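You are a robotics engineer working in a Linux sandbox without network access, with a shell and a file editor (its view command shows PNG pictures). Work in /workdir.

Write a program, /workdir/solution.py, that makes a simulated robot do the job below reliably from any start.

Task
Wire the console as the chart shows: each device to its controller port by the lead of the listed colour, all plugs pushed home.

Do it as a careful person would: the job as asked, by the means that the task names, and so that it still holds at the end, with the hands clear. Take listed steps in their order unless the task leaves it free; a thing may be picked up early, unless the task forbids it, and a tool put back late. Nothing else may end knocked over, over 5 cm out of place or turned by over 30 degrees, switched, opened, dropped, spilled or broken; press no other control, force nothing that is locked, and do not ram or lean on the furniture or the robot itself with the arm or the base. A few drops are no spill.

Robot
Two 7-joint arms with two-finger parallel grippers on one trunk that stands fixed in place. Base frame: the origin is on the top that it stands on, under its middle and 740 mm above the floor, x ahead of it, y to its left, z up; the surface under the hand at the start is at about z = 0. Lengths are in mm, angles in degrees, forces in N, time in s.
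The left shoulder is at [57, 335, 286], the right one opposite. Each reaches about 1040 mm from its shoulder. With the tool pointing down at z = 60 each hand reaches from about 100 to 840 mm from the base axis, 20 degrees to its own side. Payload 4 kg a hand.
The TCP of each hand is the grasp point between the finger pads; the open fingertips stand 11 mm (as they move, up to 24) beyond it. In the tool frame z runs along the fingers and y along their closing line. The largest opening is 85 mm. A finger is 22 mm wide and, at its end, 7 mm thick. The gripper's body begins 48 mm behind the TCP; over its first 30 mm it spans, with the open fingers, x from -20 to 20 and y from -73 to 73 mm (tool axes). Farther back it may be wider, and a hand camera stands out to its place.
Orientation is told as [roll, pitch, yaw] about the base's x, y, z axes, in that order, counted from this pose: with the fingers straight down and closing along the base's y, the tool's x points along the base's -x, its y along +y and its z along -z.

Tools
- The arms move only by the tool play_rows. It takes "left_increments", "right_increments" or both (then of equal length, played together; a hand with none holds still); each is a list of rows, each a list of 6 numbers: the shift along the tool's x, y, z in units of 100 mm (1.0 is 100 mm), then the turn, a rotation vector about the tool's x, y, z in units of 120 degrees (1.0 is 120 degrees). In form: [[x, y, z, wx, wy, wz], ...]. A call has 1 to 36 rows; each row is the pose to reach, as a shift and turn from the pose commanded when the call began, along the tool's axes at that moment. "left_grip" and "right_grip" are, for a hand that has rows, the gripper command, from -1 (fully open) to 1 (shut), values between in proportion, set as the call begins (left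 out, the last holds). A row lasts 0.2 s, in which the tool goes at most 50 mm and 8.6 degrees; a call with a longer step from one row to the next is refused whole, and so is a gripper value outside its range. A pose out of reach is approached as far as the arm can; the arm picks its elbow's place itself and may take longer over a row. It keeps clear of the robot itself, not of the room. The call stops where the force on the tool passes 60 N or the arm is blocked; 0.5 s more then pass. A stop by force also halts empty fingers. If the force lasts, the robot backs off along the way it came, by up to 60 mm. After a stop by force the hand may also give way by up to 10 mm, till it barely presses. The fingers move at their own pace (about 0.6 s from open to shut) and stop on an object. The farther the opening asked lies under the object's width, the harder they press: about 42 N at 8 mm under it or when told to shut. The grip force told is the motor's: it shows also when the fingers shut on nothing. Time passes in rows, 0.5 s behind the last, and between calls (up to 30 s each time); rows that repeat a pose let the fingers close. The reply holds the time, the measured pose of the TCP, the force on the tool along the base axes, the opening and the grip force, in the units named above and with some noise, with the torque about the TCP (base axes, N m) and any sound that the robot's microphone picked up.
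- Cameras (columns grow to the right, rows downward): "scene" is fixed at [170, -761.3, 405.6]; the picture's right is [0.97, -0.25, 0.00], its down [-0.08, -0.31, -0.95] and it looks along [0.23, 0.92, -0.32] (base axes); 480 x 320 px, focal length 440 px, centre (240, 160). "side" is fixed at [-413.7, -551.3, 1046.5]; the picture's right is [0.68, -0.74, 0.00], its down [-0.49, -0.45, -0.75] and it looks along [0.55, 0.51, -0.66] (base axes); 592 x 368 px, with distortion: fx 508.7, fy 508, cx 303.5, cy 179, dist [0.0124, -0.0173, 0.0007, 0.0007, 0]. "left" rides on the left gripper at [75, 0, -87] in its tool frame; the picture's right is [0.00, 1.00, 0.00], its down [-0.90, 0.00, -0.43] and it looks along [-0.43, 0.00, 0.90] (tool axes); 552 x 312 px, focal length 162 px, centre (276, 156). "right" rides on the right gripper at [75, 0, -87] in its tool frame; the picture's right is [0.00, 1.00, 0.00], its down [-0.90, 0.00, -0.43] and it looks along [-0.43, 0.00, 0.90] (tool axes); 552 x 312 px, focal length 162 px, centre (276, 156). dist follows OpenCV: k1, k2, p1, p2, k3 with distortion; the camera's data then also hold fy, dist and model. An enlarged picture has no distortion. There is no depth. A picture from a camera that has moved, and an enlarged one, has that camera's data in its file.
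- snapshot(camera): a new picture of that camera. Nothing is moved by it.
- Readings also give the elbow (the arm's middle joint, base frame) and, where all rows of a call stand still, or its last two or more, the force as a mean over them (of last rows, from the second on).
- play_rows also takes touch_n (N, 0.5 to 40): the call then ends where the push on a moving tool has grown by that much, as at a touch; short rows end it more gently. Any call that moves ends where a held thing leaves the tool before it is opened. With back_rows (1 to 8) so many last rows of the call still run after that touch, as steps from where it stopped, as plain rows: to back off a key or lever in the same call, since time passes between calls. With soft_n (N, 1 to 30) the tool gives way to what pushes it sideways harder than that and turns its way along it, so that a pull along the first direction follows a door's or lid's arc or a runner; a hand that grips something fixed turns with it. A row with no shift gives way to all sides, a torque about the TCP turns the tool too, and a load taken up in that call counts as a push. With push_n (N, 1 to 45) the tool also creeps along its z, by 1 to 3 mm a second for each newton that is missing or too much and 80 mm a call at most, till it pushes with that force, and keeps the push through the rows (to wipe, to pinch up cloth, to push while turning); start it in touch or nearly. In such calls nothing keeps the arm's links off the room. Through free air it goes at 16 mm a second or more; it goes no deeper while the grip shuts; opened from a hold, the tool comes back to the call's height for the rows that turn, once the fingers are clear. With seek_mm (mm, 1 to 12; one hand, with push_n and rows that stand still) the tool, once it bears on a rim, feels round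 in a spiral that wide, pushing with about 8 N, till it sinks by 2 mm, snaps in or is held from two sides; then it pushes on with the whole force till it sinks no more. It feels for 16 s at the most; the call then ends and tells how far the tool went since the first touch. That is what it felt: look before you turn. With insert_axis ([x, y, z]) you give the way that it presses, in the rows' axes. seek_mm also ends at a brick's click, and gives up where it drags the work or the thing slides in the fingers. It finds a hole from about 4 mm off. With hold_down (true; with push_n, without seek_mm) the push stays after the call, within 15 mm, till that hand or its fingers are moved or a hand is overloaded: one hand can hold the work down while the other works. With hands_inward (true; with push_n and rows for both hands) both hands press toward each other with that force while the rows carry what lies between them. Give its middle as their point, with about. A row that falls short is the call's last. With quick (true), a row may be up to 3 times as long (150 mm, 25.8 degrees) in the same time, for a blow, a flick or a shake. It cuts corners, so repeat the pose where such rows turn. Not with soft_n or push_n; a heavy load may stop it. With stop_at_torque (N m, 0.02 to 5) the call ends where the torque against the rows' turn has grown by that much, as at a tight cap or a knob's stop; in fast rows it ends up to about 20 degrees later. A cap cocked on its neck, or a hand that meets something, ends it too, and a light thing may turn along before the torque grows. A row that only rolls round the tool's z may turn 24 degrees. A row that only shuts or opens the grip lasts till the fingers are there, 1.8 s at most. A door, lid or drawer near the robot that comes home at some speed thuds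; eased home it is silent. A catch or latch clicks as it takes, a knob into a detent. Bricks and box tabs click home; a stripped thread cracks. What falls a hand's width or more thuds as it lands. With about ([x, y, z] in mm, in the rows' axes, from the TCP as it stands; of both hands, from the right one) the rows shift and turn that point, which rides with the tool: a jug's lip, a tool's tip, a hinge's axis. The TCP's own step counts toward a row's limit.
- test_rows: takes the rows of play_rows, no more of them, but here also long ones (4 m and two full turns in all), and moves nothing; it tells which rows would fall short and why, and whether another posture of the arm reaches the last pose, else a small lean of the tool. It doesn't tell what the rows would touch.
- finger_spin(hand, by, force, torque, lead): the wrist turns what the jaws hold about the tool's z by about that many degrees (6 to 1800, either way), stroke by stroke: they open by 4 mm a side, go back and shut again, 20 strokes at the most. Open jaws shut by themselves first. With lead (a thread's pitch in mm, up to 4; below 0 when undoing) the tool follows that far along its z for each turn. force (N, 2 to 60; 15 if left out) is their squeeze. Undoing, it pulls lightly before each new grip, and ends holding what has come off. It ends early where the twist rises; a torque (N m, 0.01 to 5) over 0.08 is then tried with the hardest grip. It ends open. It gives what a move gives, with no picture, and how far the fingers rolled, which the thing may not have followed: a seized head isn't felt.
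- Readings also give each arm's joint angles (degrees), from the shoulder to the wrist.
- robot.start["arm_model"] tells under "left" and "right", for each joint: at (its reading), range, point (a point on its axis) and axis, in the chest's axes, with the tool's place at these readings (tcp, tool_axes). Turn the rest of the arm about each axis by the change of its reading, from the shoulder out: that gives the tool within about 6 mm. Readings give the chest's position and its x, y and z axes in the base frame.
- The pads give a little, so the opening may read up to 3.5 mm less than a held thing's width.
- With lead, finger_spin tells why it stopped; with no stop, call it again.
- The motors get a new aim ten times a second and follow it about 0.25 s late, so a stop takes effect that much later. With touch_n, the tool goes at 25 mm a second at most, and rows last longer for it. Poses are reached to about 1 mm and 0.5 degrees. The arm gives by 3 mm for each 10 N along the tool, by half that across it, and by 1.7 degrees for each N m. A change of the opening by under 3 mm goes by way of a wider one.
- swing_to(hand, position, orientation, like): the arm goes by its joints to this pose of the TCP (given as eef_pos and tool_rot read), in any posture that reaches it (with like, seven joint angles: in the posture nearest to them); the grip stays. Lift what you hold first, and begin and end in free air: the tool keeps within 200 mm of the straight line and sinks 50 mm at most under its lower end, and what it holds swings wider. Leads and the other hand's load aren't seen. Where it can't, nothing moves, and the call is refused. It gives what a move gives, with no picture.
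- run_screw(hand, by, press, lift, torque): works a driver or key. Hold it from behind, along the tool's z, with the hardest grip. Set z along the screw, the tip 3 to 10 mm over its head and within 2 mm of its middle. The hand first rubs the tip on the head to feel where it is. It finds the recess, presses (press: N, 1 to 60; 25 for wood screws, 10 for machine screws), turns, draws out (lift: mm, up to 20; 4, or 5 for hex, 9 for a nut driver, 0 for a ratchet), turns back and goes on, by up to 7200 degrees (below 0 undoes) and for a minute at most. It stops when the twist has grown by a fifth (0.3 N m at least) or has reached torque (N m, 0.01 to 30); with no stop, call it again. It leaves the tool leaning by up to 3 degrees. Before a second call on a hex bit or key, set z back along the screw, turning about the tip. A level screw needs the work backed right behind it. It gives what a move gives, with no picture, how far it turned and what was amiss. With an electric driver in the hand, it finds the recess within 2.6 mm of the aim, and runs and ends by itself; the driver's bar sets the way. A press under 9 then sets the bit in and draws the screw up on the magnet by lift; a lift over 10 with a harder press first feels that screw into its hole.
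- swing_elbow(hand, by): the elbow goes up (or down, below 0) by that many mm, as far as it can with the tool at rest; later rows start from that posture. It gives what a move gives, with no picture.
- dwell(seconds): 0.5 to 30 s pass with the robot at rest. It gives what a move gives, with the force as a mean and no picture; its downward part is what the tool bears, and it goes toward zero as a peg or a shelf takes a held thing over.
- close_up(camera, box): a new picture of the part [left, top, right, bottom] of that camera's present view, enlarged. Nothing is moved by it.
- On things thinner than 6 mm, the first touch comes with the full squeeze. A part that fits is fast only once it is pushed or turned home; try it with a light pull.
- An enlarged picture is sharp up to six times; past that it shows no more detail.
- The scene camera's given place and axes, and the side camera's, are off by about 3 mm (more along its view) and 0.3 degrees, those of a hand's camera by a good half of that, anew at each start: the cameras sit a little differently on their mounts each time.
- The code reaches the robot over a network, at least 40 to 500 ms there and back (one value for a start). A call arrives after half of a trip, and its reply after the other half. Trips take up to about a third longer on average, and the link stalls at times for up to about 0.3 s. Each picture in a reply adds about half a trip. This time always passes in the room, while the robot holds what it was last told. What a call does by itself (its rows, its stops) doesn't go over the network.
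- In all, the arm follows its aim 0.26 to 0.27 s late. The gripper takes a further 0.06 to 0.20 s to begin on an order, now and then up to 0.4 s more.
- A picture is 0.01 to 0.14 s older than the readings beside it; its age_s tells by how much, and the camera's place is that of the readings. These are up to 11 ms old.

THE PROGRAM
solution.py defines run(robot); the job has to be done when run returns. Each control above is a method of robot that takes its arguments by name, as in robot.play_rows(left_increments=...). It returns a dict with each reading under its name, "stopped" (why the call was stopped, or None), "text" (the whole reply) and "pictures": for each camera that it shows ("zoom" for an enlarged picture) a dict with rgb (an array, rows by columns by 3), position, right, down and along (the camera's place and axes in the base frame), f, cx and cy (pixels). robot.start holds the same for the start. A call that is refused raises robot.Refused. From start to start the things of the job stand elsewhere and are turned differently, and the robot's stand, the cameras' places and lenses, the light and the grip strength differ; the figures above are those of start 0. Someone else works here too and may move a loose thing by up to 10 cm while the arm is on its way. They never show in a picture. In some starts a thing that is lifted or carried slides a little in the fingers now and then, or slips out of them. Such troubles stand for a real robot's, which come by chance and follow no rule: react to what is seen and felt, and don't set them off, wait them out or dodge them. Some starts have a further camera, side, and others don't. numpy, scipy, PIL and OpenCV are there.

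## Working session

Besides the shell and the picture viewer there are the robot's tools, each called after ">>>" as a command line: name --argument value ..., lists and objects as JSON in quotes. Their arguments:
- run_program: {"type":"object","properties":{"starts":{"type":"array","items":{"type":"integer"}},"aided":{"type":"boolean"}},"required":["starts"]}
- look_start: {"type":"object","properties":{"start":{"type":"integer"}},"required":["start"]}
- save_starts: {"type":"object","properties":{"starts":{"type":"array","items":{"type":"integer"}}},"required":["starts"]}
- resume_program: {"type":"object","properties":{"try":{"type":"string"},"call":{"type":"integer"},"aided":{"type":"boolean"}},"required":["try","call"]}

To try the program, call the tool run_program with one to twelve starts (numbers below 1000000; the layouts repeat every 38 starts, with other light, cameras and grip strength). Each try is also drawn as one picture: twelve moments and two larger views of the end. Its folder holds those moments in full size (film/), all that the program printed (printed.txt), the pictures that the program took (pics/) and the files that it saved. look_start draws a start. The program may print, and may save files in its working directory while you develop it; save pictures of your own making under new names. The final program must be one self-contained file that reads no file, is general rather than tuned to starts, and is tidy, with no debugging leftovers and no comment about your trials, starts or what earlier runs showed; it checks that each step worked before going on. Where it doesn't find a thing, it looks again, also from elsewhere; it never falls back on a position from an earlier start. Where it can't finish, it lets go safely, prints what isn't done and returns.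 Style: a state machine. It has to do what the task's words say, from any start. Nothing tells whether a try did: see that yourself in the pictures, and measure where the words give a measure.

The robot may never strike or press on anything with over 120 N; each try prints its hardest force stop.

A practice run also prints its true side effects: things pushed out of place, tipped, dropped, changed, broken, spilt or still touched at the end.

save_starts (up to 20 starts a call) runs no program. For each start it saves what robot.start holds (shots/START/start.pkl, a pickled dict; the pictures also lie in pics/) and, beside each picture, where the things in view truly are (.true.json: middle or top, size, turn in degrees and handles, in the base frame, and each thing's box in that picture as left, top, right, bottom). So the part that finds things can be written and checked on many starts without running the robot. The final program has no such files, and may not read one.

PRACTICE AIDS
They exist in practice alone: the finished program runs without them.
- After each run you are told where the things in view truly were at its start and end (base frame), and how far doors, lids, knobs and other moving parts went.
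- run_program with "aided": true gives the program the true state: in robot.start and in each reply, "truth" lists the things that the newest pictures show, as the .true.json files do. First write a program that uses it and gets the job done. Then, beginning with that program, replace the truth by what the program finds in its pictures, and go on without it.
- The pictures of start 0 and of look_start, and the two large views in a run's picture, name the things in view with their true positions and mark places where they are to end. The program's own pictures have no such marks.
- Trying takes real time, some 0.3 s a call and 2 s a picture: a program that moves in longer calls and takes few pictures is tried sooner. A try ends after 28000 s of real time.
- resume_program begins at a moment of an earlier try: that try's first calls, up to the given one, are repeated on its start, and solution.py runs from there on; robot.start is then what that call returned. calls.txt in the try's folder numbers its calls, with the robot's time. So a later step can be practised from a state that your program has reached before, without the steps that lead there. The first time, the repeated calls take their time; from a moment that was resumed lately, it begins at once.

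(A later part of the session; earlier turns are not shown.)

```bash
cd /workdir/dev; cat src/b_motion.py src/c_view.py
```

```text
# ---------------------------------------------------------------- moving

@dataclass
class Load:
    """A plug in the hand (tool frame), and the point that its cord is tied to, if any."""
    plug: Plug
    anchor: np.ndarray = None


class Hand:
    """One arm: its readings, its straight moves and its swings between postures."""

    def __init__(self, robot, side, room):
        self.robot, self.side, self.room = robot, side, room
        self.arm = Arm(robot.start, side)
        self.reply = robot.start
        self.aim = self.pose
        self.load = None
        self.dice = np.random.default_rng(0)

    def reading(self, name):
        return np.array(self.reply[f"{self.side}_{name}"], float)

    @property
    def pose(self):
        turn = Rotation.from_euler("xyz", self.reading("tool_rot"), degrees=True)
        return self.reading("eef_pos"), turn.as_matrix() @ TOOL_DOWN

    @property
    def joints(self):
        return self.reading("joint angles")

    @property
    def width(self):
        return float(self.reading("grip_width"))

    @property
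    def lowest(self):
        """The height of the lowest corner of the fingers."""
        position, axes = self.pose
        return position[2] + (hand_points(self.width, slice(2)) @ axes[2]).min()

    @property
    def is_held_back(self):
        return np.linalg.norm(self.reading("force")) > 6

    def heard(self, sound):
        return bool(re.search(rf"heard:.*{sound}", self.reply["text"]))

    def line(self, *goals, axes=None, width=None, step=40.0, **options):
        """Goes straight through the positions; tells whether it got to the last one."""
        origin, start_axes = self.aim
        axes = start_axes if axes is None else axes
        turn = Rotation.from_matrix(start_axes.T @ axes).as_rotvec(degrees=True)
        path, last = [], origin
        for goal in goals:
            count = int(np.ceil(max(np.linalg.norm(goal - last) / step, np.linalg.norm(turn) / 8, 1)))
            path += list(np.linspace(last, goal, count + 1)[1:])
            last = goal
        turning = max(np.ceil(np.linalg.norm(turn) / 8), 1)
        rows = [[*((p - origin) @ start_axes / 100), *(turn / 120 * min((i + 1) / turning, 1))]
                for i, p in enumerate(path)]
        options[f"{self.side}_increments"] = np.array(rows).tolist()
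        if width is not None:
            options[f"{self.side}_grip"] = 1 - 2 * width / 85
        try:
            self.reply = self.robot.play_rows(**options)
        except self.robot.Refused as refusal:
            raise Setback(f"a move was refused: {refusal}") from None
        arrived = not self.reply["stopped"] and np.linalg.norm(self.pose[0] - last) < 6
        self.aim = (np.array(last, float), axes) if arrived and "push_n" not in options else self.pose
        return arrived

    def grip(self, width):
        self.line(self.aim[0], width=width)

    def lift(self, height, step=25.0):
        self.line(self.arm.lifted(*self.aim, height), step=step)

    def thrust(self, force, **options):
        """Pushes the held plug along its axis."""
        self.line(*[self.aim[0]] * 8, push_n=force, insert_axis=self.load.plug.axis.tolist(), **options)

    def swing(self, q):
        position, axes = (x[0] for x in self.arm.forward(q)[:2])
        angles = Rotation.from_matrix(axes @ TOOL_DOWN).as_euler("xyz", degrees=True)
        try:
            self.reply = self.robot.swing_to(hand=self.side, position=position.tolist(),
                                             orientation=angles.tolist(), like=q.tolist())
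        except self.robot.Refused:
            return False
        self.aim = (position, axes) if np.linalg.norm(self.pose[0] - position) < 6 else self.pose
        return True

    def follow(self, vias):
        """Swings through the postures, and turns back where a cord pulls or the arm meets something."""
        for q in vias:
            before = self.joints
            if not self.swing(q):
                return False
            if re.search("leant on|was blocked", self.reply["text"]):
                self.note_obstacle(q)
                self.swing(before)
                raise Setback("the arm met something")
            if self.is_held_back:
                self.swing(before)
                raise Snag("a cord holds the hand back")
            if self.reply["stopped"]:
                raise Setback(f"a swing ended early: {self.reply['stopped']}")
        return True

    def note_obstacle(self, goal):
        """Keeps the arm in future from where its forearm and hand were heading."""
        tcp, _, joints, _ = self.arm.forward([self.joints, goal])
        here, there = np.stack([joints[:, 3:6:2].mean(1), joints[:, 5], tcp], 1)
        ahead = here + 60 * unit(there - here)
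        self.room.posts += [(a, b, 10) for a, b in zip(ahead, ahead[1:])]

    def gap(self, q):
        """Clearance of the whole arm, with what it holds, in each posture."""
        tcp, tool = self.arm.forward(q)[:2]
        points = hand_points(OPEN)
        if self.load:
            points = np.vstack([points, self.load.plug.at(TIP)])
        points = placed(points, tcp, tool)
        balls = np.vstack([self.room.balls(), self.room.arches()])
        return np.minimum.reduce([self.room.to_ground(points).min(1) - 10, self.room.to_furniture(points).min(1),
                                  hand_to_balls(tcp, tool, OPEN, balls), links_gap(self.room, self.arm, q)])

    def winds_cord(self, tcp, tool):
        """Whether the hand turns its held plug's pin past the way that the cord is tied, which wraps it round a finger."""
        ahead, aside, _ = np.einsum("nij,ni->jn", tool, self.load.anchor - tcp)
        return bool(((ahead[1:] * np.sign(self.load.plug.axis[0]) > 0.35 * CORD) & (aside[1:] * aside[:-1] < 0)).any())

    def passable(self, vias, may_wind=False):
        """Whether swings through these postures stay clear, near their straight lines and within the cord's reach."""
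        legs = [np.linspace(a, b, int(np.abs(b - a).max() / 4) + 3) for a, b in zip(vias, vias[1:])]
        if not self.arm.is_handy(vias[1:]).all():
            return False
        tcp, tool = self.arm.forward(np.vstack(legs))[:2]
        for track in np.split(tcp, np.cumsum([len(leg) for leg in legs[:-1]], dtype=int)):
            if (segment_distance(track, track[0], track[-1] + 1e-3).max() > (60 if self.load else 150)
                    or track[:, 2].min() < min(track[0, 2], track[-1, 2]) - 35):
                return False
        if self.load and self.load.anchor is not None:
            stretch = np.linalg.norm(tcp - self.load.anchor, axis=1)
            if stretch.max() > max(0.8 * CORD, stretch[0] + 5, stretch[-1] + 5) or not may_wind and self.winds_cord(tcp, tool):
                return False
        gap = self.gap(np.vstack(legs))
        near_ends = [gap[end] - 3 + 0.1 * np.linalg.norm(tcp - tcp[end], axis=1) for end in (0, -1)]
        return bool((gap >= np.minimum(np.minimum(*near_ends), 25)).all())

    def route(self, goal):
        """The postures of a plain arch to the goal, the goal among them, or None."""
        ends = self.arm.forward([self.joints, goal])[0]
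        for count, rise in ((1, 0), (2, 0), (2, 50), (3, 30), (3, 90), (4, 60), (4, 160)):
            vias = np.linspace(self.joints, goal, count + 1)
            if count > 1:
                vias[1:-1] = self.arm.refine(vias[1:-1], np.linspace(*ends, count + 1)[1:-1] + rise * UP, steps=6)
            if self.passable(vias):
                return vias[1:]
        return None

    def waypoints(self, goals, spread, count=900):
        """Free postures, scattered by chance about the ways to the goals."""
        ends, share = goals[self.dice.integers(len(goals), size=count)], self.dice.uniform(-0.1, 1.1, (count, 1)).clip(0, 1)
        chance = spread * self.dice.normal(size=(count, 11))
        start = self.pose[0]
        track = start + share * (self.arm.forward(ends)[0] - start) + 35 * chance[:, 7:10] + 80 * np.abs(chance[:, 10:]) * UP
        q = self.arm.refine(self.joints + share * (ends - self.joints) + 25 * chance[:, :7], track, steps=6)
        tcp = self.arm.forward(q)[0]
        keep = self.arm.is_handy(q) & (self.gap(q) > 18) & (np.linalg.norm(tcp - track, axis=1) < 40)
        if self.load and self.load.anchor is not None:
            keep &= np.linalg.norm(tcp - self.load.anchor, axis=1) < 0.8 * CORD
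        return q[keep]

    def detour(self, goals, spread, may_wind):
        """Goes to one of the goals over a net of waypoints, and returns its index, or None if the net has no way."""
        nodes = np.vstack([goals, self.joints, self.waypoints(goals, spread)])
        lengths = joint_travel(nodes[:, None], nodes) + 25
        net, here, clear = csr_matrix(lengths * (cdist(nodes, nodes, "chebyshev") < 65)), len(goals), set()
        for _ in range(400):
            totals, previous = csgraph.dijkstra(net, indices=here, return_predecessors=True, limit=5000)
            path = [np.argmin(totals[:len(goals)] + 15 * np.arange(len(goals)))]
            if np.isinf(totals[path[0]]):
                break
            while path[0] != here:
                path.insert(0, previous[path[0]])
            legs = list(zip(path, path[1:]))
            clear |= {leg for leg in legs if leg not in clear and self.passable(nodes[list(leg)], may_wind)}
            while clear.issuperset(legs):
                if not legs:
                    return here
                if self.follow([nodes[legs[0][1]]]):
                    here = legs.pop(0)[1]
                else:
                    clear.remove(legs[0])
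            for leg in set(legs) - clear:
                net[leg] = np.inf
        return None

    def travel(self, goals):
        """Goes to one of the postures, the earlier in the list the better, and returns its index."""
        for index, goal in enumerate(goals):
            vias = self.route(goal)
            if vias is not None and self.follow(vias):
                return index
        for spread in (0.6, 1.0, 1.6) if len(goals) else ():
            print("   detour", spread)  # dev
            index = self.detour(np.array(goals), spread, may_wind=spread > 1)
            if index is not None:
                return index
        raise NoWay("there is no free way for the arm")

    def strain(self, q):
        """How awkward each posture is, in the units of joint travel."""
        return (6 * np.maximum(22 - self.arm.margin(q), 0) + 4 * np.maximum(20 - np.abs(q[:, 5]), 0)
                + 0.8 * np.maximum(np.abs(q[:, 2]) - 35, 0)
                + 1.5 * np.maximum(70 - links_gap(self.room, self.arm, q), 0))

    def strain_of_reaching(self, q, positions, axes):
        """The strain of straight moves from each posture to each of these positions; infinite if one isn't free."""
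        strain = np.zeros(len(q))
        for position in positions:
            free = np.isfinite(strain)
            if free.any():
                there = self.arm.refine(q[free], position, axes, steps=4)
                gap, bend = links_gap(self.room, self.arm, there), there[:, 5] * np.sign(q[free, 5])
                fits = ((self.arm.margin(there) > 6) & (gap > 4) & (bend > 4) & (np.abs(there - q[free]).max(1) < 45)
                        & (np.linalg.norm(self.arm.forward(there)[0] - position, axis=1) < 1))
                strain[free] = np.maximum(strain[free], np.where(fits, 3 * (20 - np.minimum(gap, 1.3 * bend)), np.inf))
        return strain

    def stances(self, position, axes, goals):
        """Postures at a pose from which straight moves to each of the goals are free, each with its strain."""
        q = self.arm.postures(position, axes)
        if len(q):
            q = q[links_gap(self.room, self.arm, q) > 6]
        strains = self.strain(q) + self.strain_of_reaching(q, goals, axes) if len(q) else ()
        return [(posture, strain) for posture, strain in zip(q, strains) if np.isfinite(strain)]

    def stances_to_look(self, eye, points, across=None):
        """Postures, best first, that have the camera at the eye and the points in clear view.

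        With across, those come first in which the picture's right points that way.
        """
        sight = unit(unit(points - eye).mean(0))
        found, costs = [np.zeros((0, 7))], [np.zeros(0)]
        for azimuth, dip in grid(np.arange(0, 360, 20), (-0.15, -0.4)):
            axes = frame(heading(azimuth) + 0.01 * UP, sight) @ frame(np.array([1.0, 0, 0]), np.array([dip, 0, 1])).T
            hidden = 1 - in_clear_view((points - eye) @ axes @ CAMERA_AXES).mean()
            q = self.arm.postures(eye - axes @ CAMERA_AT, axes) if hidden < 0.5 else []
            if len(q):
                found.append(q)
                askew = 0 if across is None else angle_between(axes[:, 1], across)
                costs.append(1500 * hidden + 3 * askew + joint_travel(q, self.joints))
        q, cost = np.vstack(found), np.concatenate(costs)
        if not len(q):
            return q
        order = np.argsort(cost + self.strain(q))
        return q[order[self.gap(q)[order] > 20]]


def in_clear_view(local):
    """Whether points, in the camera's frame, are in its picture and not behind the fingers."""
    x, y = np.moveaxis(local[..., :2] / np.maximum(local[..., 2:], 1.0), -1, 0)
    return (np.abs(x) < 1.68) & (np.abs(y) < 0.94) & (y < 0.055 + 0.42 * np.maximum(np.abs(x) - 0.22, 0))


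def joint_travel(a, b):
    """How long the way between postures is; one on which the wrist bends over to its other side counts as longer."""
    return np.linalg.norm((a - b) * [1, 1, 0.7, 1, 0.8, 1, 0.8], axis=-1) + 40 * (a[..., 5] * b[..., 5] < 0)


# ---------------------------------------------------------------- pictures

class View:
    """A picture of the hand camera with the camera's place, corrected for how it sits on its mount."""

    def __init__(self, picture, mount, white):
        self.rgb = np.asarray(picture["rgb"])[..., :3].astype(np.float32)
        self.white = white
        self.f, self.centre = picture["f"], np.array([picture["cx"], picture["cy"]])
        given = np.column_stack([picture[name] for name in ("right", "down", "along")])
        self.given = np.array(picture["position"], float), Rotation.from_matrix(given).as_matrix()
        self.remount(mount)

    def remount(self, mount):
        position, axes = self.given
        self.position = position + axes @ mount[:3]
        self.axes = axes @ Rotation.from_rotvec(mount[3:6], degrees=True).as_matrix()

    @cached_property
    def colours(self):
        """For each colour of lead, and for the table's wood, how far each pixel is of it (0 to 1)."""
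        balanced = cv2.GaussianBlur(self.rgb, (0, 0), 0.7) / self.white
        level = balanced.max(2)
        r, g, b = np.moveaxis(balanced / (level[..., None] + 0.01), -1, 0)
        lit = ramp(level, 0.08, 0.16)
        maps = {"red": ramp(r - np.maximum(g, b), 0.34, 0.52) * lit,
                "yellow": ramp(np.minimum(r, g) - b, 0.27, 0.42) * ramp(g / (r + 0.01), 0.6, 0.7) * lit,
                "green": ramp(g - np.maximum(r, b), 0.07, 0.22) * lit,
                "blue": ramp(b - np.maximum(r, g), 0.1, 0.3) * lit,
                "white": ramp(np.minimum(r, b), 0.7, 0.88) * ramp(level, 0.45, 0.7)}
        maps["wood"] = ramp(r - b, 0.15, 0.25) * ramp(level, 0.2, 0.3) * (1 - np.max(list(maps.values()), 0))
        return {name: image.astype(np.float32) for name, image in maps.items()}

    @cached_property
    def tones(self):
        """The picture on a scale on which an edge counts the same in light and shade."""
        return np.log(cv2.GaussianBlur(self.rgb, (0, 0), 0.8) + 12)

    def depth(self, points):
        return (points - self.position) @ self.axes[:, 2]

    def project(self, points):
        local = (np.asarray(points, float) - self.position) @ self.axes
        return self.centre + self.f * local[..., :2] / np.maximum(local[..., 2:], 1.0)

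    def rays(self, pixels):
        flat = (pixels - self.centre) / self.f
        return np.concatenate([flat, np.ones_like(flat[..., :1])], -1) @ self.axes.T

    def at_height(self, pixels, z):
        """Where the rays through the pixels meet a level plane."""
        rays = self.rays(pixels)
        return self.position + rays * ((z - self.position[2]) / np.minimum(rays[..., 2], -1e-3))[..., None]

    def holds(self, pixels, rim=0):
        size = np.array(self.rgb.shape[1::-1])
        return ((pixels >= rim) & (pixels <= size - 1 - rim)).all(-1)

    def sees(self, points):
        return self.holds(self.project(points)) & in_clear_view((points - self.position) @ self.axes)

    def sample(self, image, points):
        return lookup(image, self.project(points))


def lookup(image, pixels):
    """The image's values between its pixels."""
    flat = np.clip(pixels, -1e4, 1e4).reshape(-1, 2).astype(np.float32)
    padded = np.pad(flat, ((0, -len(flat) % 1024), (0, 0))).reshape(-1, 1024, 2)
    values = cv2.remap(image, padded, None, cv2.INTER_LINEAR, borderMode=cv2.BORDER_REPLICATE)
    return values.reshape(-1, *image.shape[2:])[:len(flat)].reshape(*pixels.shape[:-1], *image.shape[2:])


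class Eye:
    """The camera on a hand."""

    def __init__(self, robot, hand):
        self.robot, self.hand = robot, hand
        self.lens = robot.start["pictures"][hand.side]
        self.mount = np.zeros(6)
        self.white = np.full(3, 200.0)

    def snapshot(self):
        return View(self.robot.snapshot(camera=self.hand.side)["pictures"][self.hand.side], self.mount, self.white)

    def shoot(self, points):
        """A picture from where the hand is, enlarged as far as it still takes in the points."""
        position, axes = self.hand.pose
        local = (np.asarray(points, float) - position - axes @ CAMERA_AT) @ axes @ CAMERA_AXES
        size = np.array(self.lens["rgb"].shape[1::-1], float)
        pixels = [self.lens["cx"], self.lens["cy"]] + self.lens["f"] * local[:, :2] / np.maximum(local[:, 2:], 1.0)
        low, high = np.clip(pixels.min(0) - 3, 0, size), np.clip(pixels.max(0) + 3, 0, size)
        share = max(((high - low) / size).max(), 1 / 6)
        if share > 0.9:
            return self.snapshot()
        half = share * size / 2
        middle = np.clip((low + high) / 2, half, size - half)
        box = np.clip([middle - half, middle + half], 0, size).ravel().tolist()
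        return View(self.robot.close_up(camera=self.hand.side, box=box)["pictures"]["zoom"], self.mount, self.white)

    def look(self, places, points, across=None):
        """A picture of the points from the first of the places that the camera can be brought to."""
        for place in places:
            with suppress(NoWay):
                self.hand.travel(self.hand.stances_to_look(place, points, across)[:6])
                return self.shoot(points)
        raise NoWay("the camera can't be brought to look there")
```

```bash
cd /workdir/dev; cat src/a_core.py
```

```text
"""Wires the console as its chart shows.

The left hand does the work and the looking; the right arm is parked out of its way. A plug is
taken at a slant from behind, so that a quarter turn of the hand stands it over its socket with the
pin in full view of the hand camera. A plug that can't be taken like that is first laid down anew.
Lengths are in mm and angles in degrees, in the base frame unless a name says otherwise.
"""
import copy
import itertools
import re
import warnings
from collections import Counter
from contextlib import suppress
from dataclasses import dataclass
from functools import cached_property

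import cv2
import numpy as np
from scipy.optimize import least_squares, linear_sum_assignment
from scipy.sparse import csgraph, csr_matrix
from scipy.spatial.distance import cdist
from scipy.spatial.transform import Rotation

warnings.filterwarnings("ignore", "Gimbal lock")

UP = np.array([0.0, 0.0, 1.0])
TOOL_DOWN = np.diag([-1.0, 1.0, -1.0])

# The console, in its own frame: x along the rows, y from the ports to the devices.
DECK = 45.4
CONSOLE_HALF = np.array([160.0, 105.0])
RING = 9.0
PORTS = {f"{kind} {n + 1}": (first + 37.0 * n, -40.0)
         for kind, first in (("IN", -133.5), ("OUT", 22.5)) for n in range(4)}
DEVICES = {name: (62.0 * (n - 2), 40.0) for n, name in
           enumerate(("START BUTTON", "GUARD SWITCH", "CUBE SENSOR", "READY LAMP", "BUZZER"))}
SOCKETS = {**PORTS, **DEVICES}

# The chart, in its own frame: x to the right along its foot, y toward its back.
CARD_HALF, CARD_HEIGHT, CARD_LEAN, STAND_DEPTH = 210.0, 302.0, np.radians(29.0), 193.0
CARD_ROWS = 209.5 - 44.7 * np.arange(5)
SWATCH = (-23.0, 108.0)

# A plug, along its axis from its middle toward the pin.
TIP, FACE, REAR, TAIL, RADIUS = 25.5, 11.5, -16.5, -25.5, 6.5
CORD, PINCH = 390.0, 42.0
COLOURS = ("red", "yellow", "green", "blue", "white")

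# The hand, in the tool frame.
FINGERTIP, PAD_HALF = 24.0, 11.0
CAMERA_AT = np.array([75.0, 0.0, -87.0])
CAMERA_AXES = np.array([[0, 1, 0], [-0.9031, 0, -0.4294], [-0.4294, 0, 0.9031]]).T
OPEN, AJAR = 26.0, 20.0


class Setback(Exception):
    """A step didn't work; the job goes on from a new look."""


class NoWay(Setback):
    """The arm finds no free way to a place."""


class Snag(Setback):
    """A cord has caught on something and holds the hand back."""


# ---------------------------------------------------------------- geometry

def unit(v):
    v = np.asarray(v, float)
    return v / np.maximum(np.linalg.norm(v, axis=-1, keepdims=True), 1e-9)


def heading(azimuth, pitch=0.0):
    a, p = np.broadcast_arrays(np.radians(azimuth), np.radians(pitch))
    return np.stack([np.cos(a) * np.cos(p), np.sin(a) * np.cos(p), np.sin(p)], -1)


def azimuth_of(v):
    return np.degrees(np.arctan2(v[..., 1], v[..., 0]))


def angle_between(a, b):
    return np.degrees(np.arccos(np.clip((unit(a) * unit(b)).sum(-1), -1, 1)))


def frame(x, z):
    """Axes with this z and an x as near as may be to the given one."""
    z = unit(z)
    x = unit(x - z * (x * z).sum(-1, keepdims=True))
    x, z = np.broadcast_arrays(x, z)
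    return np.stack([x, np.cross(z, x), z], -1)


def grid(*axes):
    return np.stack(np.meshgrid(*axes, indexing="ij"), -1).reshape(-1, len(axes)).astype(float)


def around(point, half, heights=(0.0,)):
    """The corners and middle of a level square about a point, at each height over it."""
    return point + grid((-half, 0, half), (-half, 0, half), heights)


def ramp(x, low, high):
    return np.clip((x - low) / (high - low), 0, 1)


def box_distance(points, low, high):
    out = np.maximum(low - points, points - high)
    return np.linalg.norm(np.maximum(out, 0), axis=-1) + np.minimum(out.max(-1), 0)


def segment_distance(points, a, b):
    along = b - a
    t = ((points - a) * along).sum(-1, keepdims=True) / (along * along).sum(-1, keepdims=True)
    return np.linalg.norm(points - a - np.clip(t, 0, 1) * along, axis=-1)


@dataclass
class Place:
    """Where a thing stands on the table."""
    x: float
    y: float
    yaw: float

    @property
    def axes(self):
        return frame(heading(self.yaw), UP)

    def to_base(self, points):
        return np.asarray(points, float) @ self.axes.T + [self.x, self.y, 0]

    def to_own(self, points):
        return (np.asarray(points, float) - [self.x, self.y, 0]) @ self.axes

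    def apart(self, other):
        """How far the ends of the console are from where they would be at the other place."""
        ends = np.outer((-1, 1), [CONSOLE_HALF[0], 0, 0])
        return np.linalg.norm(self.to_base(ends) - other.to_base(ends), axis=1).max()


@dataclass(eq=False)
class Plug:
    """A plug's middle and the way its pin points."""
    middle: np.ndarray
    axis: np.ndarray

    def at(self, along):
        return self.middle + np.multiply.outer(along, self.axis)

    def __getitem__(self, index):
        return Plug(self.middle[index], self.axis[index])

    def turned(self, angle):
        return Plug(self.middle, heading(azimuth_of(self.axis) + angle))

    def to_base(self, position, axes):
        return Plug(position + axes @ self.middle, axes @ self.axis)

    def to_tool(self, position, axes):
        return Plug((self.middle - position) @ axes, self.axis @ axes)

    def balls(self):
        along = np.array([22.0, 16.0, 6.0, -2.5, -11.0, -21.0])
        return np.c_[self.at(along), [2.5, 2.5, RADIUS, RADIUS, RADIUS, 3.5]]


# ---------------------------------------------------------------- the arm and what is in its way

class Arm:
    """Kinematics of a seven-joint arm, for many postures at once."""

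    def __init__(self, start, hand):
        model = start["arm_model"][hand]
        chest, turn = np.array(start["chest position"]), np.array(start["chest axes"]).T
        points = np.vstack([model["point"], model["tcp"]]) @ turn.T + chest
        axes = unit(np.array(model["axis"]) @ turn.T)
        tool = turn @ np.array(model["tool_axes"]).T
        for j, angle in enumerate(model["at"]):
            back = Rotation.from_rotvec(-angle * axes[j], degrees=True).as_matrix()
            points[j + 1:] = points[j] + (points[j + 1:] - points[j]) @ back.T
            axes[j + 1:] = axes[j + 1:] @ back.T
            tool = back @ tool
        self.points, self.axes, self.tool = points, axes, Rotation.from_matrix(tool).as_matrix()
        self.low, self.high = np.array(model["range"]).T
        self.signs = np.round(axes[np.arange(7), [2, 1, 2, 1, 2, 1, 2]])
        self.shoulder = np.array([points[0, 0], points[0, 1], points[1, 2]])
        self.upper, self.fore, self.hand = np.diff(points[[1, 3, 5, 7], 2])
        self.crosses = np.cross(axes[:, None], np.eye(3)).transpose(0, 2, 1)

    def forward(self, q):
        """TCP, tool axes, joint points and joint axes of each posture."""
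        q = np.radians(np.atleast_2d(q))
        turn = np.broadcast_to(np.eye(3), (len(q), 3, 3))
        point = np.broadcast_to(self.points[0], (len(q), 3))
        points, axes = [], []
        for j, cross in enumerate(self.crosses):
            points.append(point)
            axes.append(turn @ self.axes[j])
            angle = q[:, j, None, None]
            turn = turn @ (np.eye(3) + np.sin(angle) * cross + (1 - np.cos(angle)) * (cross @ cross))
            point = point + turn @ (self.points[j + 1] - self.points[j])
        return point, turn @ self.tool, np.stack(points, 1), np.stack(axes, 1)

    def margin(self, q):
        return np.minimum(q - self.low, self.high - q).min(-1)

    def is_handy(self, q):
        """Whether each posture works from the front with the elbow up, well within the joints' ranges."""
        return (self.margin(q) > 5) & (np.abs(q[:, 0] + 10) < 115) & (q[:, 1] > -45) & (np.abs(q[:, 2]) < 90)

    def refine(self, q, position, axes=None, steps=3):
        """The postures nearest to q that reach the pose, or the position alone."""
        q = np.array(np.atleast_2d(q), float)
        for _ in range(steps):
            tcp, tool, points, joint_axes = self.forward(q)
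            error = (position - tcp) / 300
            jacobian = np.cross(joint_axes, tcp[:, None] - points) / 300
            ease = np.ones(q.shape + (1,))
            if axes is None:
                ease = ramp(np.minimum(q - self.low, self.high - q), 4, 40)[..., None]
            else:
                turn = Rotation.from_matrix(axes @ tool.transpose(0, 2, 1)).as_rotvec()
                error = np.hstack([error, turn])
                jacobian = np.concatenate([jacobian, joint_axes], 2)
            normal = jacobian.transpose(0, 2, 1) @ (ease * jacobian) + 1e-4 * np.eye(error.shape[1])
            q += np.degrees(((ease * jacobian) @ np.linalg.solve(normal, error[..., None]))[..., 0]).clip(-40, 40)
            if axes is None:
                q = q.clip(self.low + 8, self.high - 8)
        return q

    def slack(self, position, axes):
        """How far within its reach the wrist is at each pose."""
        span = np.linalg.norm(position - axes[..., 2] * self.hand - self.shoulder, axis=-1)
        return np.minimum(span - 255, self.upper + self.fore - 12 - span)

    def lifted(self, position, axes, height):
        """The position this much higher, and farther out if the wrist would come too near the shoulder."""
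        reach = position + height * UP - axes[:, 2] * self.hand - self.shoulder
        return position + height * UP + unit(reach * [1, 1, 0]) * max(283 - np.linalg.norm(reach), 0)

    def postures(self, position, axes):
        """Handy postures that reach a pose, over the elbow's places and the ways to bend shoulder and wrist."""
        if self.slack(position, axes) < 0:
            return np.zeros((0, 7))
        reach = position - axes[:, 2] * self.hand - self.shoulder
        span = np.linalg.norm(reach)
        line = frame(UP, reach)
        ahead = (self.upper ** 2 - self.fore ** 2 + span ** 2) / (2 * span)
        swivel = heading(np.arange(-100, 101, 10)) * np.sqrt(self.upper ** 2 - ahead ** 2)
        elbow = (swivel + ahead * UP) @ line.T
        hinge = np.cross(elbow, reach - elbow)
        upper, fore = (frame(np.cross(hinge, link), link) for link in (elbow, reach - elbow))
        shoulder = Rotation.from_matrix(upper).as_euler("ZYZ", degrees=True)
        wrist = Rotation.from_matrix(fore.transpose(0, 2, 1) @ axes @ self.tool.T).as_euler("ZYZ", degrees=True)
        bend = angle_between(elbow, reach - elbow)[:, None]
        ways = [(angles, angles * [1, -1, 1] + [180, 0, 180]) for angles in (shoulder, wrist)]
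        q = np.vstack([np.hstack([first, bend, last]) for first, last in itertools.product(*ways)])
        q = (q * self.signs + 180) % 360 - 180
        q = q[self.is_handy(q)]
        if len(q):
            q = self.refine(q, position, axes)
            q = q[(np.linalg.norm(self.forward(q)[0] - position, axis=1) < 1) & self.is_handy(q)]
        return q


def hand_boxes(width):
    """The half of the hand at y > 0 as boxes (low corner, high corner); the fingers come first."""
    y = width / 2
    return np.array([
        [[-PAD_HALF, y, -14], [PAD_HALF, y + 7, FINGERTIP]],
        [[-PAD_HALF, y + 7, -14], [PAD_HALF, y + 13.5, 17]],
        [[-14, y, -35], [14, y + 36, -14]],
        [[-18, y, -50], [18, y + 48, -35]],
        [[-20, 0, -100], [20, 68, -50]],
        [[-55, 0, -125], [-32, 20, -82]],
        [[64, 0, -121], [96, 15, -88]],
        [[37, 0, -170], [78, 47, -135]],
        [[-38, 0, -200], [38, 38, -100]]], float)


def hand_points(width, boxes=slice(None)):
    corners = np.array([c for box in hand_boxes(width)[boxes] for c in itertools.product(*box.T)])
    return np.unique(np.vstack([corners, corners * [1, -1, 1]]), axis=0)


class Room:
    """What the left arm has to keep clear of."""
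    MAST = [((0, 0, 0), (0, 0, 60), 58), ((-100, 0, 100), (55, 0, 100), 35),
            ((-10, 0, 100), (-125, 0, 620), 30), ((-125, 0, 620), (-125, 0, 1200), 35)]

    def __init__(self):
        self.console = self.chart = self.wall = None
        self.posts = [(np.array(a, float), np.array(b, float), r) for a, b, r in self.MAST]
        self.standing = {}
        self.lying = []

    def socket(self, name):
        return self.console.to_base([*SOCKETS[name], DECK])

    def seated(self, name):
        return Plug(self.socket(name) + FACE * UP, -UP)

    def on_console(self, points, rim=0.0):
        return (np.abs(self.console.to_own(points)[..., :2]) < CONSOLE_HALF + rim).all(-1)

    def ground(self, points):
        return np.where(self.on_console(points), DECK, 0.0)

    def to_ground(self, points):
        """Distance to the table and the console's case."""
        gap = points[..., 2]
        if self.console:
            case = box_distance(self.console.to_own(points), np.r_[-CONSOLE_HALF, -50], np.r_[CONSOLE_HALF, DECK])
            gap = np.minimum(gap, case)
        return gap

    def to_things(self, points):
        """Distance to the chart and the robot's own posts."""
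        gap = np.min([segment_distance(points, a, b) - r for a, b, r in self.posts], 0)
        if not self.chart:
            return np.minimum(gap, points[..., 2] - CARD_HEIGHT)
        x, y, z = np.moveaxis(self.chart.to_own(points), -1, 0)
        sides = np.stack([np.abs(x) - CARD_HALF, np.maximum.reduce([
            z * np.sin(CARD_LEAN) - (y + 3) * np.cos(CARD_LEAN), z - CARD_HEIGHT * np.cos(CARD_LEAN), y - STAND_DEPTH])], -1)
        return np.minimum(gap, np.linalg.norm(np.maximum(sides, 0), axis=-1) + np.minimum(sides.max(-1), 0))

    def to_furniture(self, points):
        """Distance to those things and to the wall, with room for its switches."""
        gap = self.to_things(points)
        return np.minimum(gap, -self.wall.to_own(points)[..., 1] - 20) if self.wall else gap

    def fixed_balls(self):
        """The devices and the standing plugs, as rows of centre and radius."""
        if not self.console:
            return np.zeros((0, 4))
        tops = np.array([[x + dx, 82 + dy, DECK + 8] for x, _ in DEVICES.values() for dx, dy in grid((-9, 9), (-6, 6))])
        devices = np.c_[self.console.to_base(tops), np.full(len(tops), 10.0)]
        return np.vstack([devices] + [self.seated(name).balls() for name in self.standing])

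    def balls(self):
        return np.vstack([self.fixed_balls()] + [plug.balls() - [0, 0, 0, 2] for plug in self.lying])

    def arches(self):
        """Where the cords rise from the standing plugs."""
        return np.array([[*self.socket(name) + 50 * UP, 30] for name in self.standing]).reshape(-1, 4)


def hand_to_balls(positions, axes, width, balls):
    """For each pose, the hand's least distance to the balls."""
    if not len(balls):
        return np.full(len(positions), 1000.0)
    local = (balls[:, :3] - positions[:, None]) @ axes
    local[..., 1] = np.abs(local[..., 1])
    boxes = hand_boxes(width)
    return (box_distance(local[:, :, None], boxes[:, 0], boxes[:, 1]).min(2) - balls[:, 3]).min(1)


def placed(points, positions, axes):
    return positions[:, None] + points @ axes.transpose(0, 2, 1)


def hand_fits(room, positions, axes, width):
    """Clearance of the hand at work in each pose: the fingertips may come within 1 mm of the ground."""
    axes = np.broadcast_to(axes, (len(positions), 3, 3))
    tips, rest = (placed(hand_points(width, part), positions, axes) for part in (slice(2), slice(2, None)))
    edges = placed(grid((-PAD_HALF, PAD_HALF), (-width / 2 - 7, 0, width / 2 + 7), (-7, 0, 8, 16)), positions, axes)
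    gap = np.minimum.reduce([room.to_ground(rest).min(1) - 5, room.to_furniture(rest).min(1) - 12,
                             room.to_furniture(tips).min(1) - 5, room.to_ground(edges).min(1) + 4,
                             hand_to_balls(positions, axes, width, room.balls())])
    return np.where(room.to_ground(tips).min(1) > 0.8, gap, -1.0)


def links_gap(room, arm, q):
    """Clearance of the arm's links from the room, and of its hand from the arm itself."""
    tcp, _, joints, _ = arm.forward(q)
    elbow, wrist = joints[:, 3, None], joints[:, 5, None]
    share = np.linspace(0, 1, 6)[:, None]
    upper = elbow + share[:3] * (arm.shoulder - elbow)
    lower = np.concatenate([elbow + share * (wrist - elbow), wrist + 0.55 * share * (tcp[:, None] - wrist)], 1)
    links = np.concatenate([upper, lower], 1)
    hand = wrist + share * (tcp[:, None] - wrist)
    to_balls = np.linalg.norm(links[:, :, None] - room.balls()[:, :3], axis=-1).min((1, 2), initial=1000)
    return np.minimum.reduce([room.to_furniture(links).min(1) - 60, room.to_ground(links).min(1) - 52, to_balls - 55,
                              segment_distance(hand, arm.shoulder, elbow).min(1) - 125])
```

```bash
cd /workdir/dev; cat src/g_plan.py; cat p_data.py; cat lib.py
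```

```text
# ---------------------------------------------------------------- planning

PLUGGING_SLANTS = (35, 30, 42, 50)
CARRYING_SLANTS = (90, 70, 110, 50, 130, 35, 145)
BITE, STANDOFF, DROP, LIFT, HOVER, BACK = 5.3, 70.0, 18.0, 75.0, 95.0, 45.0
HANGING, LANDING, TRAIL, PIN_DOWN = 490.0, 335.0, 330.0, -89.0
IN_HOLE, PUSH, SPRING = 4.5, 28.0, 0.33
ANEW, HOPELESS = 300.0, 900.0


def grip_of(slant, flipped=False, back=0.0):
    """A plug in the tool frame, taken with the fingers at this angle to it and their tips just off the ground."""
    acute = np.radians(min(slant, 180 - slant))
    if slant in PLUGGING_SLANTS and not flipped:
        corner = FACE - 4.4 - 2 * PAD_HALF * np.sin(acute)
    else:
        corner = (FACE + REAR) / 2 - np.sign(90.1 - slant) * min(BITE * (np.tan(acute) - 1 / np.tan(acute)) / 2, PAD_HALF)
    sine, cosine = np.sin(np.radians(slant)), np.cos(np.radians(slant))
    axis, up = np.array([sine, 0, cosine]), np.array([cosine, 0, -sine])
    middle = np.array([-PAD_HALF * np.sign(90.1 - slant), 0, FINGERTIP]) + BITE * up + (back - corner) * axis
    mirror = [-1 if flipped else 1, 1, 1]
    return Plug(middle * mirror, axis * mirror)


def on_cord(grip):
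    """Whether this grip has the lead by its cord, behind the plug."""
    return (FINGERTIP * UP - grip.middle) @ grip.axis < REAR - PAD_HALF


def girths(grip):
    """The least and the most that the opening reads with a lead in this grip."""
    return (1.2, 7.0) if on_cord(grip) else (10.5, 15.5)


def taking_pose(plug, grip):
    """The hand's pose that holds a lying plug by this grip; also for many plugs at once."""
    axes = frame(-UP, plug.axis) @ frame(UP, grip.axis).T
    return plug.middle - axes @ grip.middle, axes


def seated_pose(socket, grip, side):
    """The hand's pose that has the held plug home in the socket, with the camera on the given side."""
    axes = frame(heading(side), -UP) @ frame(-UP, grip.axis).T
    return socket - axes @ grip.at(FACE), axes


def standoff(position, axes, distance=STANDOFF):
    """Where the hand waits before it takes a plug, which it sees from there just beyond the fingertips."""
    if axes[2, 0] > 0.3:
        return position - distance * axes @ unit([0.15, 0, 1]) + DROP * UP
    return position - distance * axes @ unit([0.45, 0, 1])


def nearness(points, places):
    """The cost of being near places that have been tried before."""
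    distances = np.linalg.norm(points[:, None, :2] - np.reshape(places, (-1, 3))[:, :2], axis=-1)
    return 250 * ramp(distances, 70, 20).sum(1)


@dataclass
class Step:
    """A way for the hand to work: its pose and opening, its grip, and the posture to begin from."""
    position: np.ndarray
    axes: np.ndarray
    width: float
    grip: Plug
    posture: np.ndarray
    cost: float

    @property
    def plug(self):
        return self.grip.to_base(self.position, self.axes)

    @property
    def level_axes(self):
        """The level directions toward the camera's side and across the fingers."""
        return unit(self.axes[:, :2].T * [1, 1, 0])


def best_of(steps, count=12):
    return sorted(steps, key=lambda step: step.cost)[:count]


class Planner:
    """Chooses how to take, carry, lay down and plug in."""

    def __init__(self, room, table, hand):
        self.room, self.table, self.hand = room, table, hand
        self.failed, self.spurned = [], []

    def has_failed(self, position, axes):
        """Whether the hand has failed at this pose before."""
        return any(np.linalg.norm(position - step.position) < 7 and angle_between(axes.T, step.axes.T).max() < 20
                   for step in self.failed)

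    def from_here(self, steps, weight=1.0):
        """The best of the steps, counting the way to them."""
        for step in steps:
            step.cost += weight * joint_travel(step.posture, self.hand.joints)
        return best_of(steps)

    def brush(self, position, axes, width):
        """The cost of the hand's brushing the cords of standing plugs."""
        return 3 * max(-hand_to_balls(position[None], axes[None], width, self.room.arches())[0], 0)

    def free_run(self, position, axes, width, way, clearance):
        """How far along a way, given as its end, the hand keeps this clearance."""
        path = position + np.outer(np.linspace(0, 1, 40), way)
        free = hand_fits(self.room, path, axes, width) > clearance
        return path[max(np.argmin(np.r_[free, False]) - 1, 0)]

    # ---- taking

    def room_to_take(self, plug, grip):
        """The opening with which the hand fits around a lying plug, and the clearance it has then."""
        position, axes = taking_pose(plug, grip)
        above = position + DROP * UP
        path = np.vstack([position + np.outer([0, 0.5, 2], DROP * UP), np.linspace(above, standoff(position, axes), 4)])
        room = copy.copy(self.room)
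        room.lying = [other for other in room.lying if np.linalg.norm(other.middle - plug.middle) > 9]
        widths = np.array([OPEN, AJAR]) - 8 * on_cord(grip)
        wide, narrow = (hand_fits(room, path, axes, width).min() for width in widths)
        return (widths[0], wide) if wide > min(3, narrow - 1) else (widths[1], narrow - 1)

    def takings(self, plug, grip, view=None):
        """The ways to take a lying plug by this grip."""
        position, axes = taking_pose(plug, grip)
        width, gap = self.room_to_take(plug, grip)
        if gap < 0 or self.has_failed(position, axes):
            return []
        cost = 15 * max(4 - gap, 0) + self.brush(position, axes, width)
        if view:
            tips = grid(np.arange(-PAD_HALF, 12, 4), np.outer((-1, 1), width / 2 + np.array([-3, 2, 7])).ravel(), (FINGERTIP,))
            feet = position + tips @ axes.T
            feet = feet[feet[:, 2] < feet[:, 2].min() + 5]
            feet[:, 2] = plug.middle[2] - 4.5
            cost += 1500 * clutter(view, self.room, feet).mean()
        for distance in (STANDOFF, 0.55 * STANDOFF):
            wait = standoff(position, axes, distance)
            stances = self.hand.stances(wait, axes, [position, self.hand.arm.lifted(position, axes, LIFT)])
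            if stances:
                return [Step(position, axes, width, grip, q, cost + strain + STANDOFF - distance) for q, strain in stances]
        return []

    def direct(self, plugs, name, view, cord_way):
        """The best ways to take one of the plugs so that it can be plugged in."""
        steps = []
        for slant in PLUGGING_SLANTS:
            grip = grip_of(slant)
            takings = [step for plug in plugs for step in self.takings(plug, grip, view)]
            ends = self.pluggings(name, grip, cord_way) if takings else []
            postures, costs = np.array([end.posture for end in ends]), np.array([end.cost for end in ends])
            for step in takings if ends else ():
                step.cost += (0.5 * joint_travel(step.posture, postures) + costs).min() + 5 * abs(slant - PLUGGING_SLANTS[0])
                steps.append(step)
            if min((step.cost for step in steps), default=np.inf) < 150:
                break
        return self.from_here(steps, 0.3)

    def aside(self, plugs, view, back=0.0):
        """The best ways to take one of the plugs, or the cord this far behind it, only to lay it down elsewhere."""
        steps = []
        for plug, slant, flipped in itertools.product(plugs, CARRYING_SLANTS, (False, True)):
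            for step in self.takings(plug, grip_of(slant, flipped, back), view):
                step.cost += 2 * abs(slant - 90)
                steps.append(step)
        return self.from_here(steps, 0.3)

    def pinches(self, plug, colour, view, reach):
        """The best ways to take the cord within reach of a plug."""
        steps = []
        for place in bare_cords(view, self.room, plug, colour, reach):
            for step in self.aside([place], view, PINCH):
                step.cost += ANEW + np.linalg.norm(place.middle - plug.middle)
                steps.append(step)
        return best_of(steps)

    def trouble(self, plug):
        """What it would cost to take a plug that lay like this: ANEW if only to lay it down again."""
        for slant in (35, 50):
            steps = self.takings(plug, grip_of(slant))
            if steps:
                return min(best_of(steps)[0].cost + 5 * (slant - 35), ANEW - 50)
        return ANEW if any(self.takings(plug, grip_of(90, flipped)) for flipped in (False, True)) else HOPELESS

    # ---- plugging in

    def room_to_plug(self, position, axes):
        path = position + np.vstack([np.outer([0, 15, 30, 50, HOVER], UP), np.outer([-20, -BACK], axes[:, 2])])
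        return hand_fits(self.room, path, axes, AJAR + 2).min()

    def may_plug_from_here(self, position, axes):
        strain = self.hand.strain_of_reaching(self.hand.joints[None], [position, position - BACK * axes[:, 2]], axes)
        return self.room_to_plug(position, axes) > -1 and np.isfinite(strain[0])

    def pluggings(self, name, grip, cord_way):
        """The ways to bring a held plug home; its cord leaves on the side away from the camera."""
        steps, socket, balls = [], self.room.socket(name), self.room.fixed_balls()
        for side in np.arange(0, 360, 15) + self.room.console.yaw:
            position, axes = seated_pose(socket, grip, side)
            gap = self.room_to_plug(position, axes)
            if gap > 1:
                stances = self.hand.stances(position + HOVER * UP, axes, [position, position - BACK * axes[:, 2]])
                sight = segment_distance(balls[:, :3], socket, position + 22 * UP + axes @ CAMERA_AT) - balls[:, 3]
                cost = (15 * max(4 - gap, 0) + self.brush(position, axes, AJAR) + 10 * np.clip(8 - sight.min(), 0, 8)
                        + 0.004 * angle_between(-heading(side), cord_way) ** 2 + 300 * self.has_failed(position, axes)
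                        + sum(200 * ramp(angle_between(heading(side), way), 90, 30) for at, way in self.spurned if at == name))
                steps += [Step(position, axes, AJAR + 2, grip, q, cost + strain) for q, strain in stances]
        return steps

    def passings(self, point, grip, goal, pitch):
        """Postures, best first, in which the held plug's cord hangs near the point; the plug is best at this pitch."""
        found, costs = [], []
        for side, tilt in grid(np.arange(0, 360, 20), (PIN_DOWN, -45, 0)):
            level = np.cos(np.radians(tilt))
            plug = Plug(point + (30 + 20 * level) * heading(side) + (FACE + 64 * level) * UP, heading(side, tilt))
            found.append(self.hand.arm.postures(*taking_pose(plug, grip)))
            costs += [3 * abs(tilt - pitch)] * len(found[-1])
        q = np.vstack(found)
        if not len(q):
            return q
        order = np.argsort(np.hypot(joint_travel(q, self.hand.joints), joint_travel(q, goal)) + self.hand.strain(q) + costs)
        return q[order[self.hand.gap(q)[order] > 20]][:6]

    # ---- laying down

    def spots(self, colour, least):
        """Points of the table with this much room around them, and the room that each has."""
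        points = self.room.console.to_base(grid(np.arange(-460, 421, 20), np.arange(-320, 321, 20), (RADIUS,)))
        free = np.minimum(self.table.room_at(points, colour), self.room.to_furniture(points + 70 * UP) - 45)
        keep = (free > least) & ~self.room.on_console(points, least)
        return points[keep], free[keep]

    def landing(self, colour, names, avoid):
        """Which socket the first plug of a lead goes to, and how the other one is to land on the way there.

        The farther socket had best come first, as the cord's loop will fall beyond it.
        """
        points, free = self.spots(colour, 10)
        retake, choices = grip_of(PLUGGING_SLANTS[0]), []
        for name in names:
            away = (points - self.room.socket(name)) * [1, 1, 0]
            plugs, reach = Plug(points, unit(away)), np.linalg.norm(away, axis=1)
            costs = 5 * np.maximum(75 - free, 0) + 1.5 * np.abs(reach - 0.63 * CORD) + nearness(points, avoid)
            costs[(reach > 0.74 * CORD) | (reach < 0.35 * CORD)] += HOPELESS
            costs[self.hand.arm.slack(plugs.at(TIP) + HANGING * UP, TOOL_DOWN) < -30] += HOPELESS
            order = np.argsort(costs)[:80]
            pose = taking_pose(plugs[order], retake)
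            awkward = (self.hand.arm.slack(*pose) < 30) | (hand_fits(self.room, *pose, OPEN) < 3)
            for k in order[np.argsort(costs[order] + ANEW / 2 * awkward)[:8]]:
                short = Plug(plugs[k].at(-30), plugs[k].axis)
                troubles = [self.trouble(plug) for plug in (plugs[k].turned(-30), short, plugs[k].turned(30))]
                choices.append((costs[k] + np.mean(troubles) - SOCKETS[name][0], name, plugs[k]))
        if not choices:
            raise Setback("there is no room on the table for the lead")
        return min(choices, key=lambda choice: choice[0])[1:]

    def layings(self, colour, grip, anchor, avoid, drift):
        """The best ways to lay the held plug on bare table so that it can be taken at a slant.

        A plug stays as it is laid only if its cord trails behind it: from the anchor, or else from
        the place where the other plug is landed first. Even so it turns by the drift when let go.
        """
        points, free = self.spots(colour, 18)
        azimuths = np.arange(0, 360, 20)
        plugs = Plug(points.repeat(len(azimuths), 0), np.tile(heading(azimuths), (len(points), 1)))
        costs = 6 * np.maximum(50 - free.repeat(len(azimuths)), 0) + nearness(plugs.middle, avoid)
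        if anchor is None:
            trail = plugs.middle - np.multiply.outer(np.linspace(0.2, 1, 5) * TRAIL, plugs.axis)
            bare = self.table.room_at(trail[-1], colour)
            costs += 3 * np.maximum(50 - bare, 0) + 0.2 * np.linalg.norm(trail[-1] - self.hand.pose[0], axis=1)
            costs[(bare < 8) | self.room.on_console(trail, 30).any(0) | (self.room.to_furniture(trail + 70 * UP) < 50).any(0)
                  | (self.hand.arm.slack(trail[-1] + HANGING * UP, TOOL_DOWN) < 10)] = np.inf
        else:
            drawn = (plugs.middle - anchor) * [1, 1, 0]
            reach, askew = np.linalg.norm(drawn, axis=1), angle_between(plugs.axis, drawn)
            costs += 4 * np.maximum(askew - 10, 0) + 1.5 * np.abs(reach - 0.7 * CORD)
            costs[(reach > 0.8 * CORD) | (askew > 45)] = np.inf
        retake, resting = grip_of(PLUGGING_SLANTS[0]), plugs.turned(drift)
        for pose, least in ((taking_pose(resting, retake), 35), (taking_pose(plugs, grip), 15)):
            costs[self.hand.arm.slack(*pose) < least] = np.inf
        steps, places = [], 0
        for batch in np.array_split(np.argsort(costs)[:np.isfinite(costs).sum()], 30):
            for k in batch[hand_fits(self.room, *taking_pose(resting[batch], retake), OPEN + 16) > 5] if len(batch) else ():
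                ways = self.takings(plugs[k], grip)
                if not ways or self.trouble(resting[k]) >= ANEW:
                    continue
                trouble = np.mean([self.trouble(resting[k].turned(angle)) for angle in (-25, 25)])
                for step in ways:
                    step.cost += costs[k] + 2 * trouble
                steps, places = steps + ways, places + 1
                if places > 24:
                    return self.from_here(steps, 0.3)
        return self.from_here(steps, 0.3)
# collects the pictures taken at each push into push.pkl
from lib import *
import re,os
D=pickle.load(open('push.pkl','rb')) if os.path.exists('push.pkl') else {}
for r in sorted(sum([glob.glob(f'/workdir/runs/{a}*') for a in sys.argv[1:]],[])):
    r=os.path.basename(r); L=readlog(r); V=views(L[:30])
    try:
        c,_=find_console(V[0],[330,90]); c,_=fit_console(V[:1],c)
        c,m=fit_console([V[k] for k in (3,4,7,8)],c,True); w=panel_colour(V[4],c)
    except Exception as e: print(r,e); continue
    rows=open(f'/workdir/runs/{r}/printed.txt').read().split('\n'); n=0; hole=None; col=None
    for i,l in enumerate(rows):
        x=re.match(r'\s+\[(\d+)\]',l)
        if x: n=int(x[1])
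        x=re.match(r'Taking (\w+) ',l)
        if x: col=x[1]
        x=re.match(r'   console \S+ \S+ (\S+)',l)
        if x and float(x[1])>3 or l.startswith('   heights'): break
        if l.startswith('   ring '):
            p=np.array(L[n-1][2]['left_eef_pos']); name=min(SOCKETS,key=lambda s:np.linalg.norm(c.to_base([*SOCKETS[s],0])[:2]-p[:2]))
            v=View(L[n][2]['pictures']['zoom'],m,w); ring=find_rings(v,c,[name],5); sock=c.to_base([*SOCKETS[name],DECK])
            hole=v.at_height(ring[name],DECK) if ring else sock
        if l.startswith('   depth') and hole is not None:
            k=max(j for j in range(n-2,n+1) if L[j][0]=='close_up'); pic=L[k][2]['pictures']['zoom']; o=L[k-1][2]
            pose=np.array(o['left_eef_pos']),Rotation.from_euler('xyz',o['left_tool_rot'],degrees=True).as_matrix()@TOOL_DOWN
            D[r[:4]+r[9:],k]=dict(pic={**pic,'rgb':cv2.imencode('.png',pic['rgb'])[1]},pose=pose,mount=m,white=w,col=col,name=name,hole=hole,sock=sock,ring=bool(ring),line=l.strip())
pickle.dump(D,open('push.pkl','wb')); print(len(D))
import pickle,sys,glob,time,json
import numpy as np, cv2
from sol import *
from mont import mont, load
np.set_printoptions(precision=2,suppress=True,linewidth=200)
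def readlog(run):
    L=pickle.load(open(glob.glob(f'/workdir/runs/{run}')[0]+'/log.pkl','rb'))
    for n,kw,o,t in L:
        for p in o.get('pictures',{}).values(): p['rgb']=cv2.imdecode(p['rgb'],-1)
    return L
def views(L,mount=np.zeros(6),white=np.full(3,200.)):
    out=[]
    for i,(n,kw,o,t) in enumerate(L):
        if n in('close_up','snapshot'):
            v=View(o['pictures']['zoom' if n=='close_up' else 'left'],mount,white); v.n=i; v.truth=o.get('truth',[]); v.reply=o; out.append(v)
    return out
def truth(L,word):
    for n,kw,o,t in L:
        for x in o.get('truth',[]):
            if word in x['name']: return x
def u8(a): return np.clip(a,0,255).astype(np.uint8)
GATHER=[f'009_start{s}' for s in (1,3,4,6,7,9,11,13,15,18)]
def prep(r):
    L=readlog(r); V=views(L)
    c,s=find_console(V[0],[330,90]); c,_=fit_console(V[:1],c)
    c,m=fit_console(V[2:5],c,True)
    w=panel_colour(V[2],c)
    for v in V: v.remount(m); v.white=w
    return L,V,c,m
def cached():
    import os
    if not os.path.exists('/tmp/g.pkl'): pickle.dump([prep(r) for r in GATHER],open('/tmp/g.pkl','wb'))
    return pickle.load(open('/tmp/g.pkl','rb'))
def mkroom(c,ch):
    room=Room(); room.console=c; room.chart=ch; room.wall=Place(*ch.to_base([0,228,0])[:2],ch.yaw)
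    room.posts+=[(np.array([57,335,0.]),np.array([57,335,286.]),50)]
    return room
def draw(im,v,p,col=(255,0,255)):
    a,b,c=v.project(p.at(np.array([TAIL,FACE,TIP])))
    cv2.line(im,tuple(np.int32(a*16)),tuple(np.int32(b*16)),col,1,16,4); cv2.circle(im,tuple(np.int32(c*16)),32,col,1,16,4)
def true_plugs(T,col):
    P=[np.array(t['centre']) for t in T if t['name']==col+' plug']
    K=[t for t in T if t['name']==col+' lead']
    out=[]
    for p in P:
        k=np.array(K[0]['corners']) if K else np.array([p+[1,0,0]]); k=k[np.argmin(np.linalg.norm(k-p,axis=1))]; a=p-k; a[2]=0; out.append(Plug(p,unit(a)))
    return out
def revive(j,L):
    """new-code objects from a replayed job"""
    room=Room(); room.__dict__.update(j.room.__dict__)
    for k in('console','chart','wall'): p=getattr(j.room,k); setattr(room,k,Place(p.x,p.y,p.yaw))
    room.lying=[Plug(p.middle,p.axis) for p in j.room.lying]
    class R: start=L[0][2]
    h=Hand(R,'left',room); h.reply=j.hand.reply; t=Table(); t.shares=j.table.shares
    return room,h,Planner(room,t,h)
import sol as _sol
def unplain(x):
    if isinstance(x,tuple) and len(x)==3 and isinstance(x[0],str) and x[0]=='@':
        o=object.__new__(getattr(_sol,x[1])); o.__dict__.update({k:unplain(v) for k,v in x[2].items()}); return o
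    if isinstance(x,dict): return type(x)({k:unplain(v) for k,v in x.items()})
    if isinstance(x,(list,tuple)): return type(x)(unplain(v) for v in x)
    return x
def state(path,robot=None):
    """a Job of the new code in a saved state: state('015_start5/0336_carry')"""
    S=pickle.load(open(glob.glob('/tmp/st/'+path+'*')[0] if path[0]!='/' else path,'rb'))
    class R:
        class Refused(Exception): pass
        start={**S['start'],'pictures':{'left':None}}
    j=Job(robot or R); j.__dict__.update(unplain(S['job'])[2] if isinstance(unplain(S['job']),tuple) else unplain(S['job']).__dict__)
    j.room.__dict__.update(unplain(S['room']).__dict__); j.hand.__dict__.update(unplain(S['hand']).__dict__); j.eye.__dict__.update(S['eye']); j.planner.failed=unplain(S['failed'])
    if S['shares']: j.table.shares={k:v.astype(np.float32)/255 for k,v in S['shares'].items()}
    return j
```

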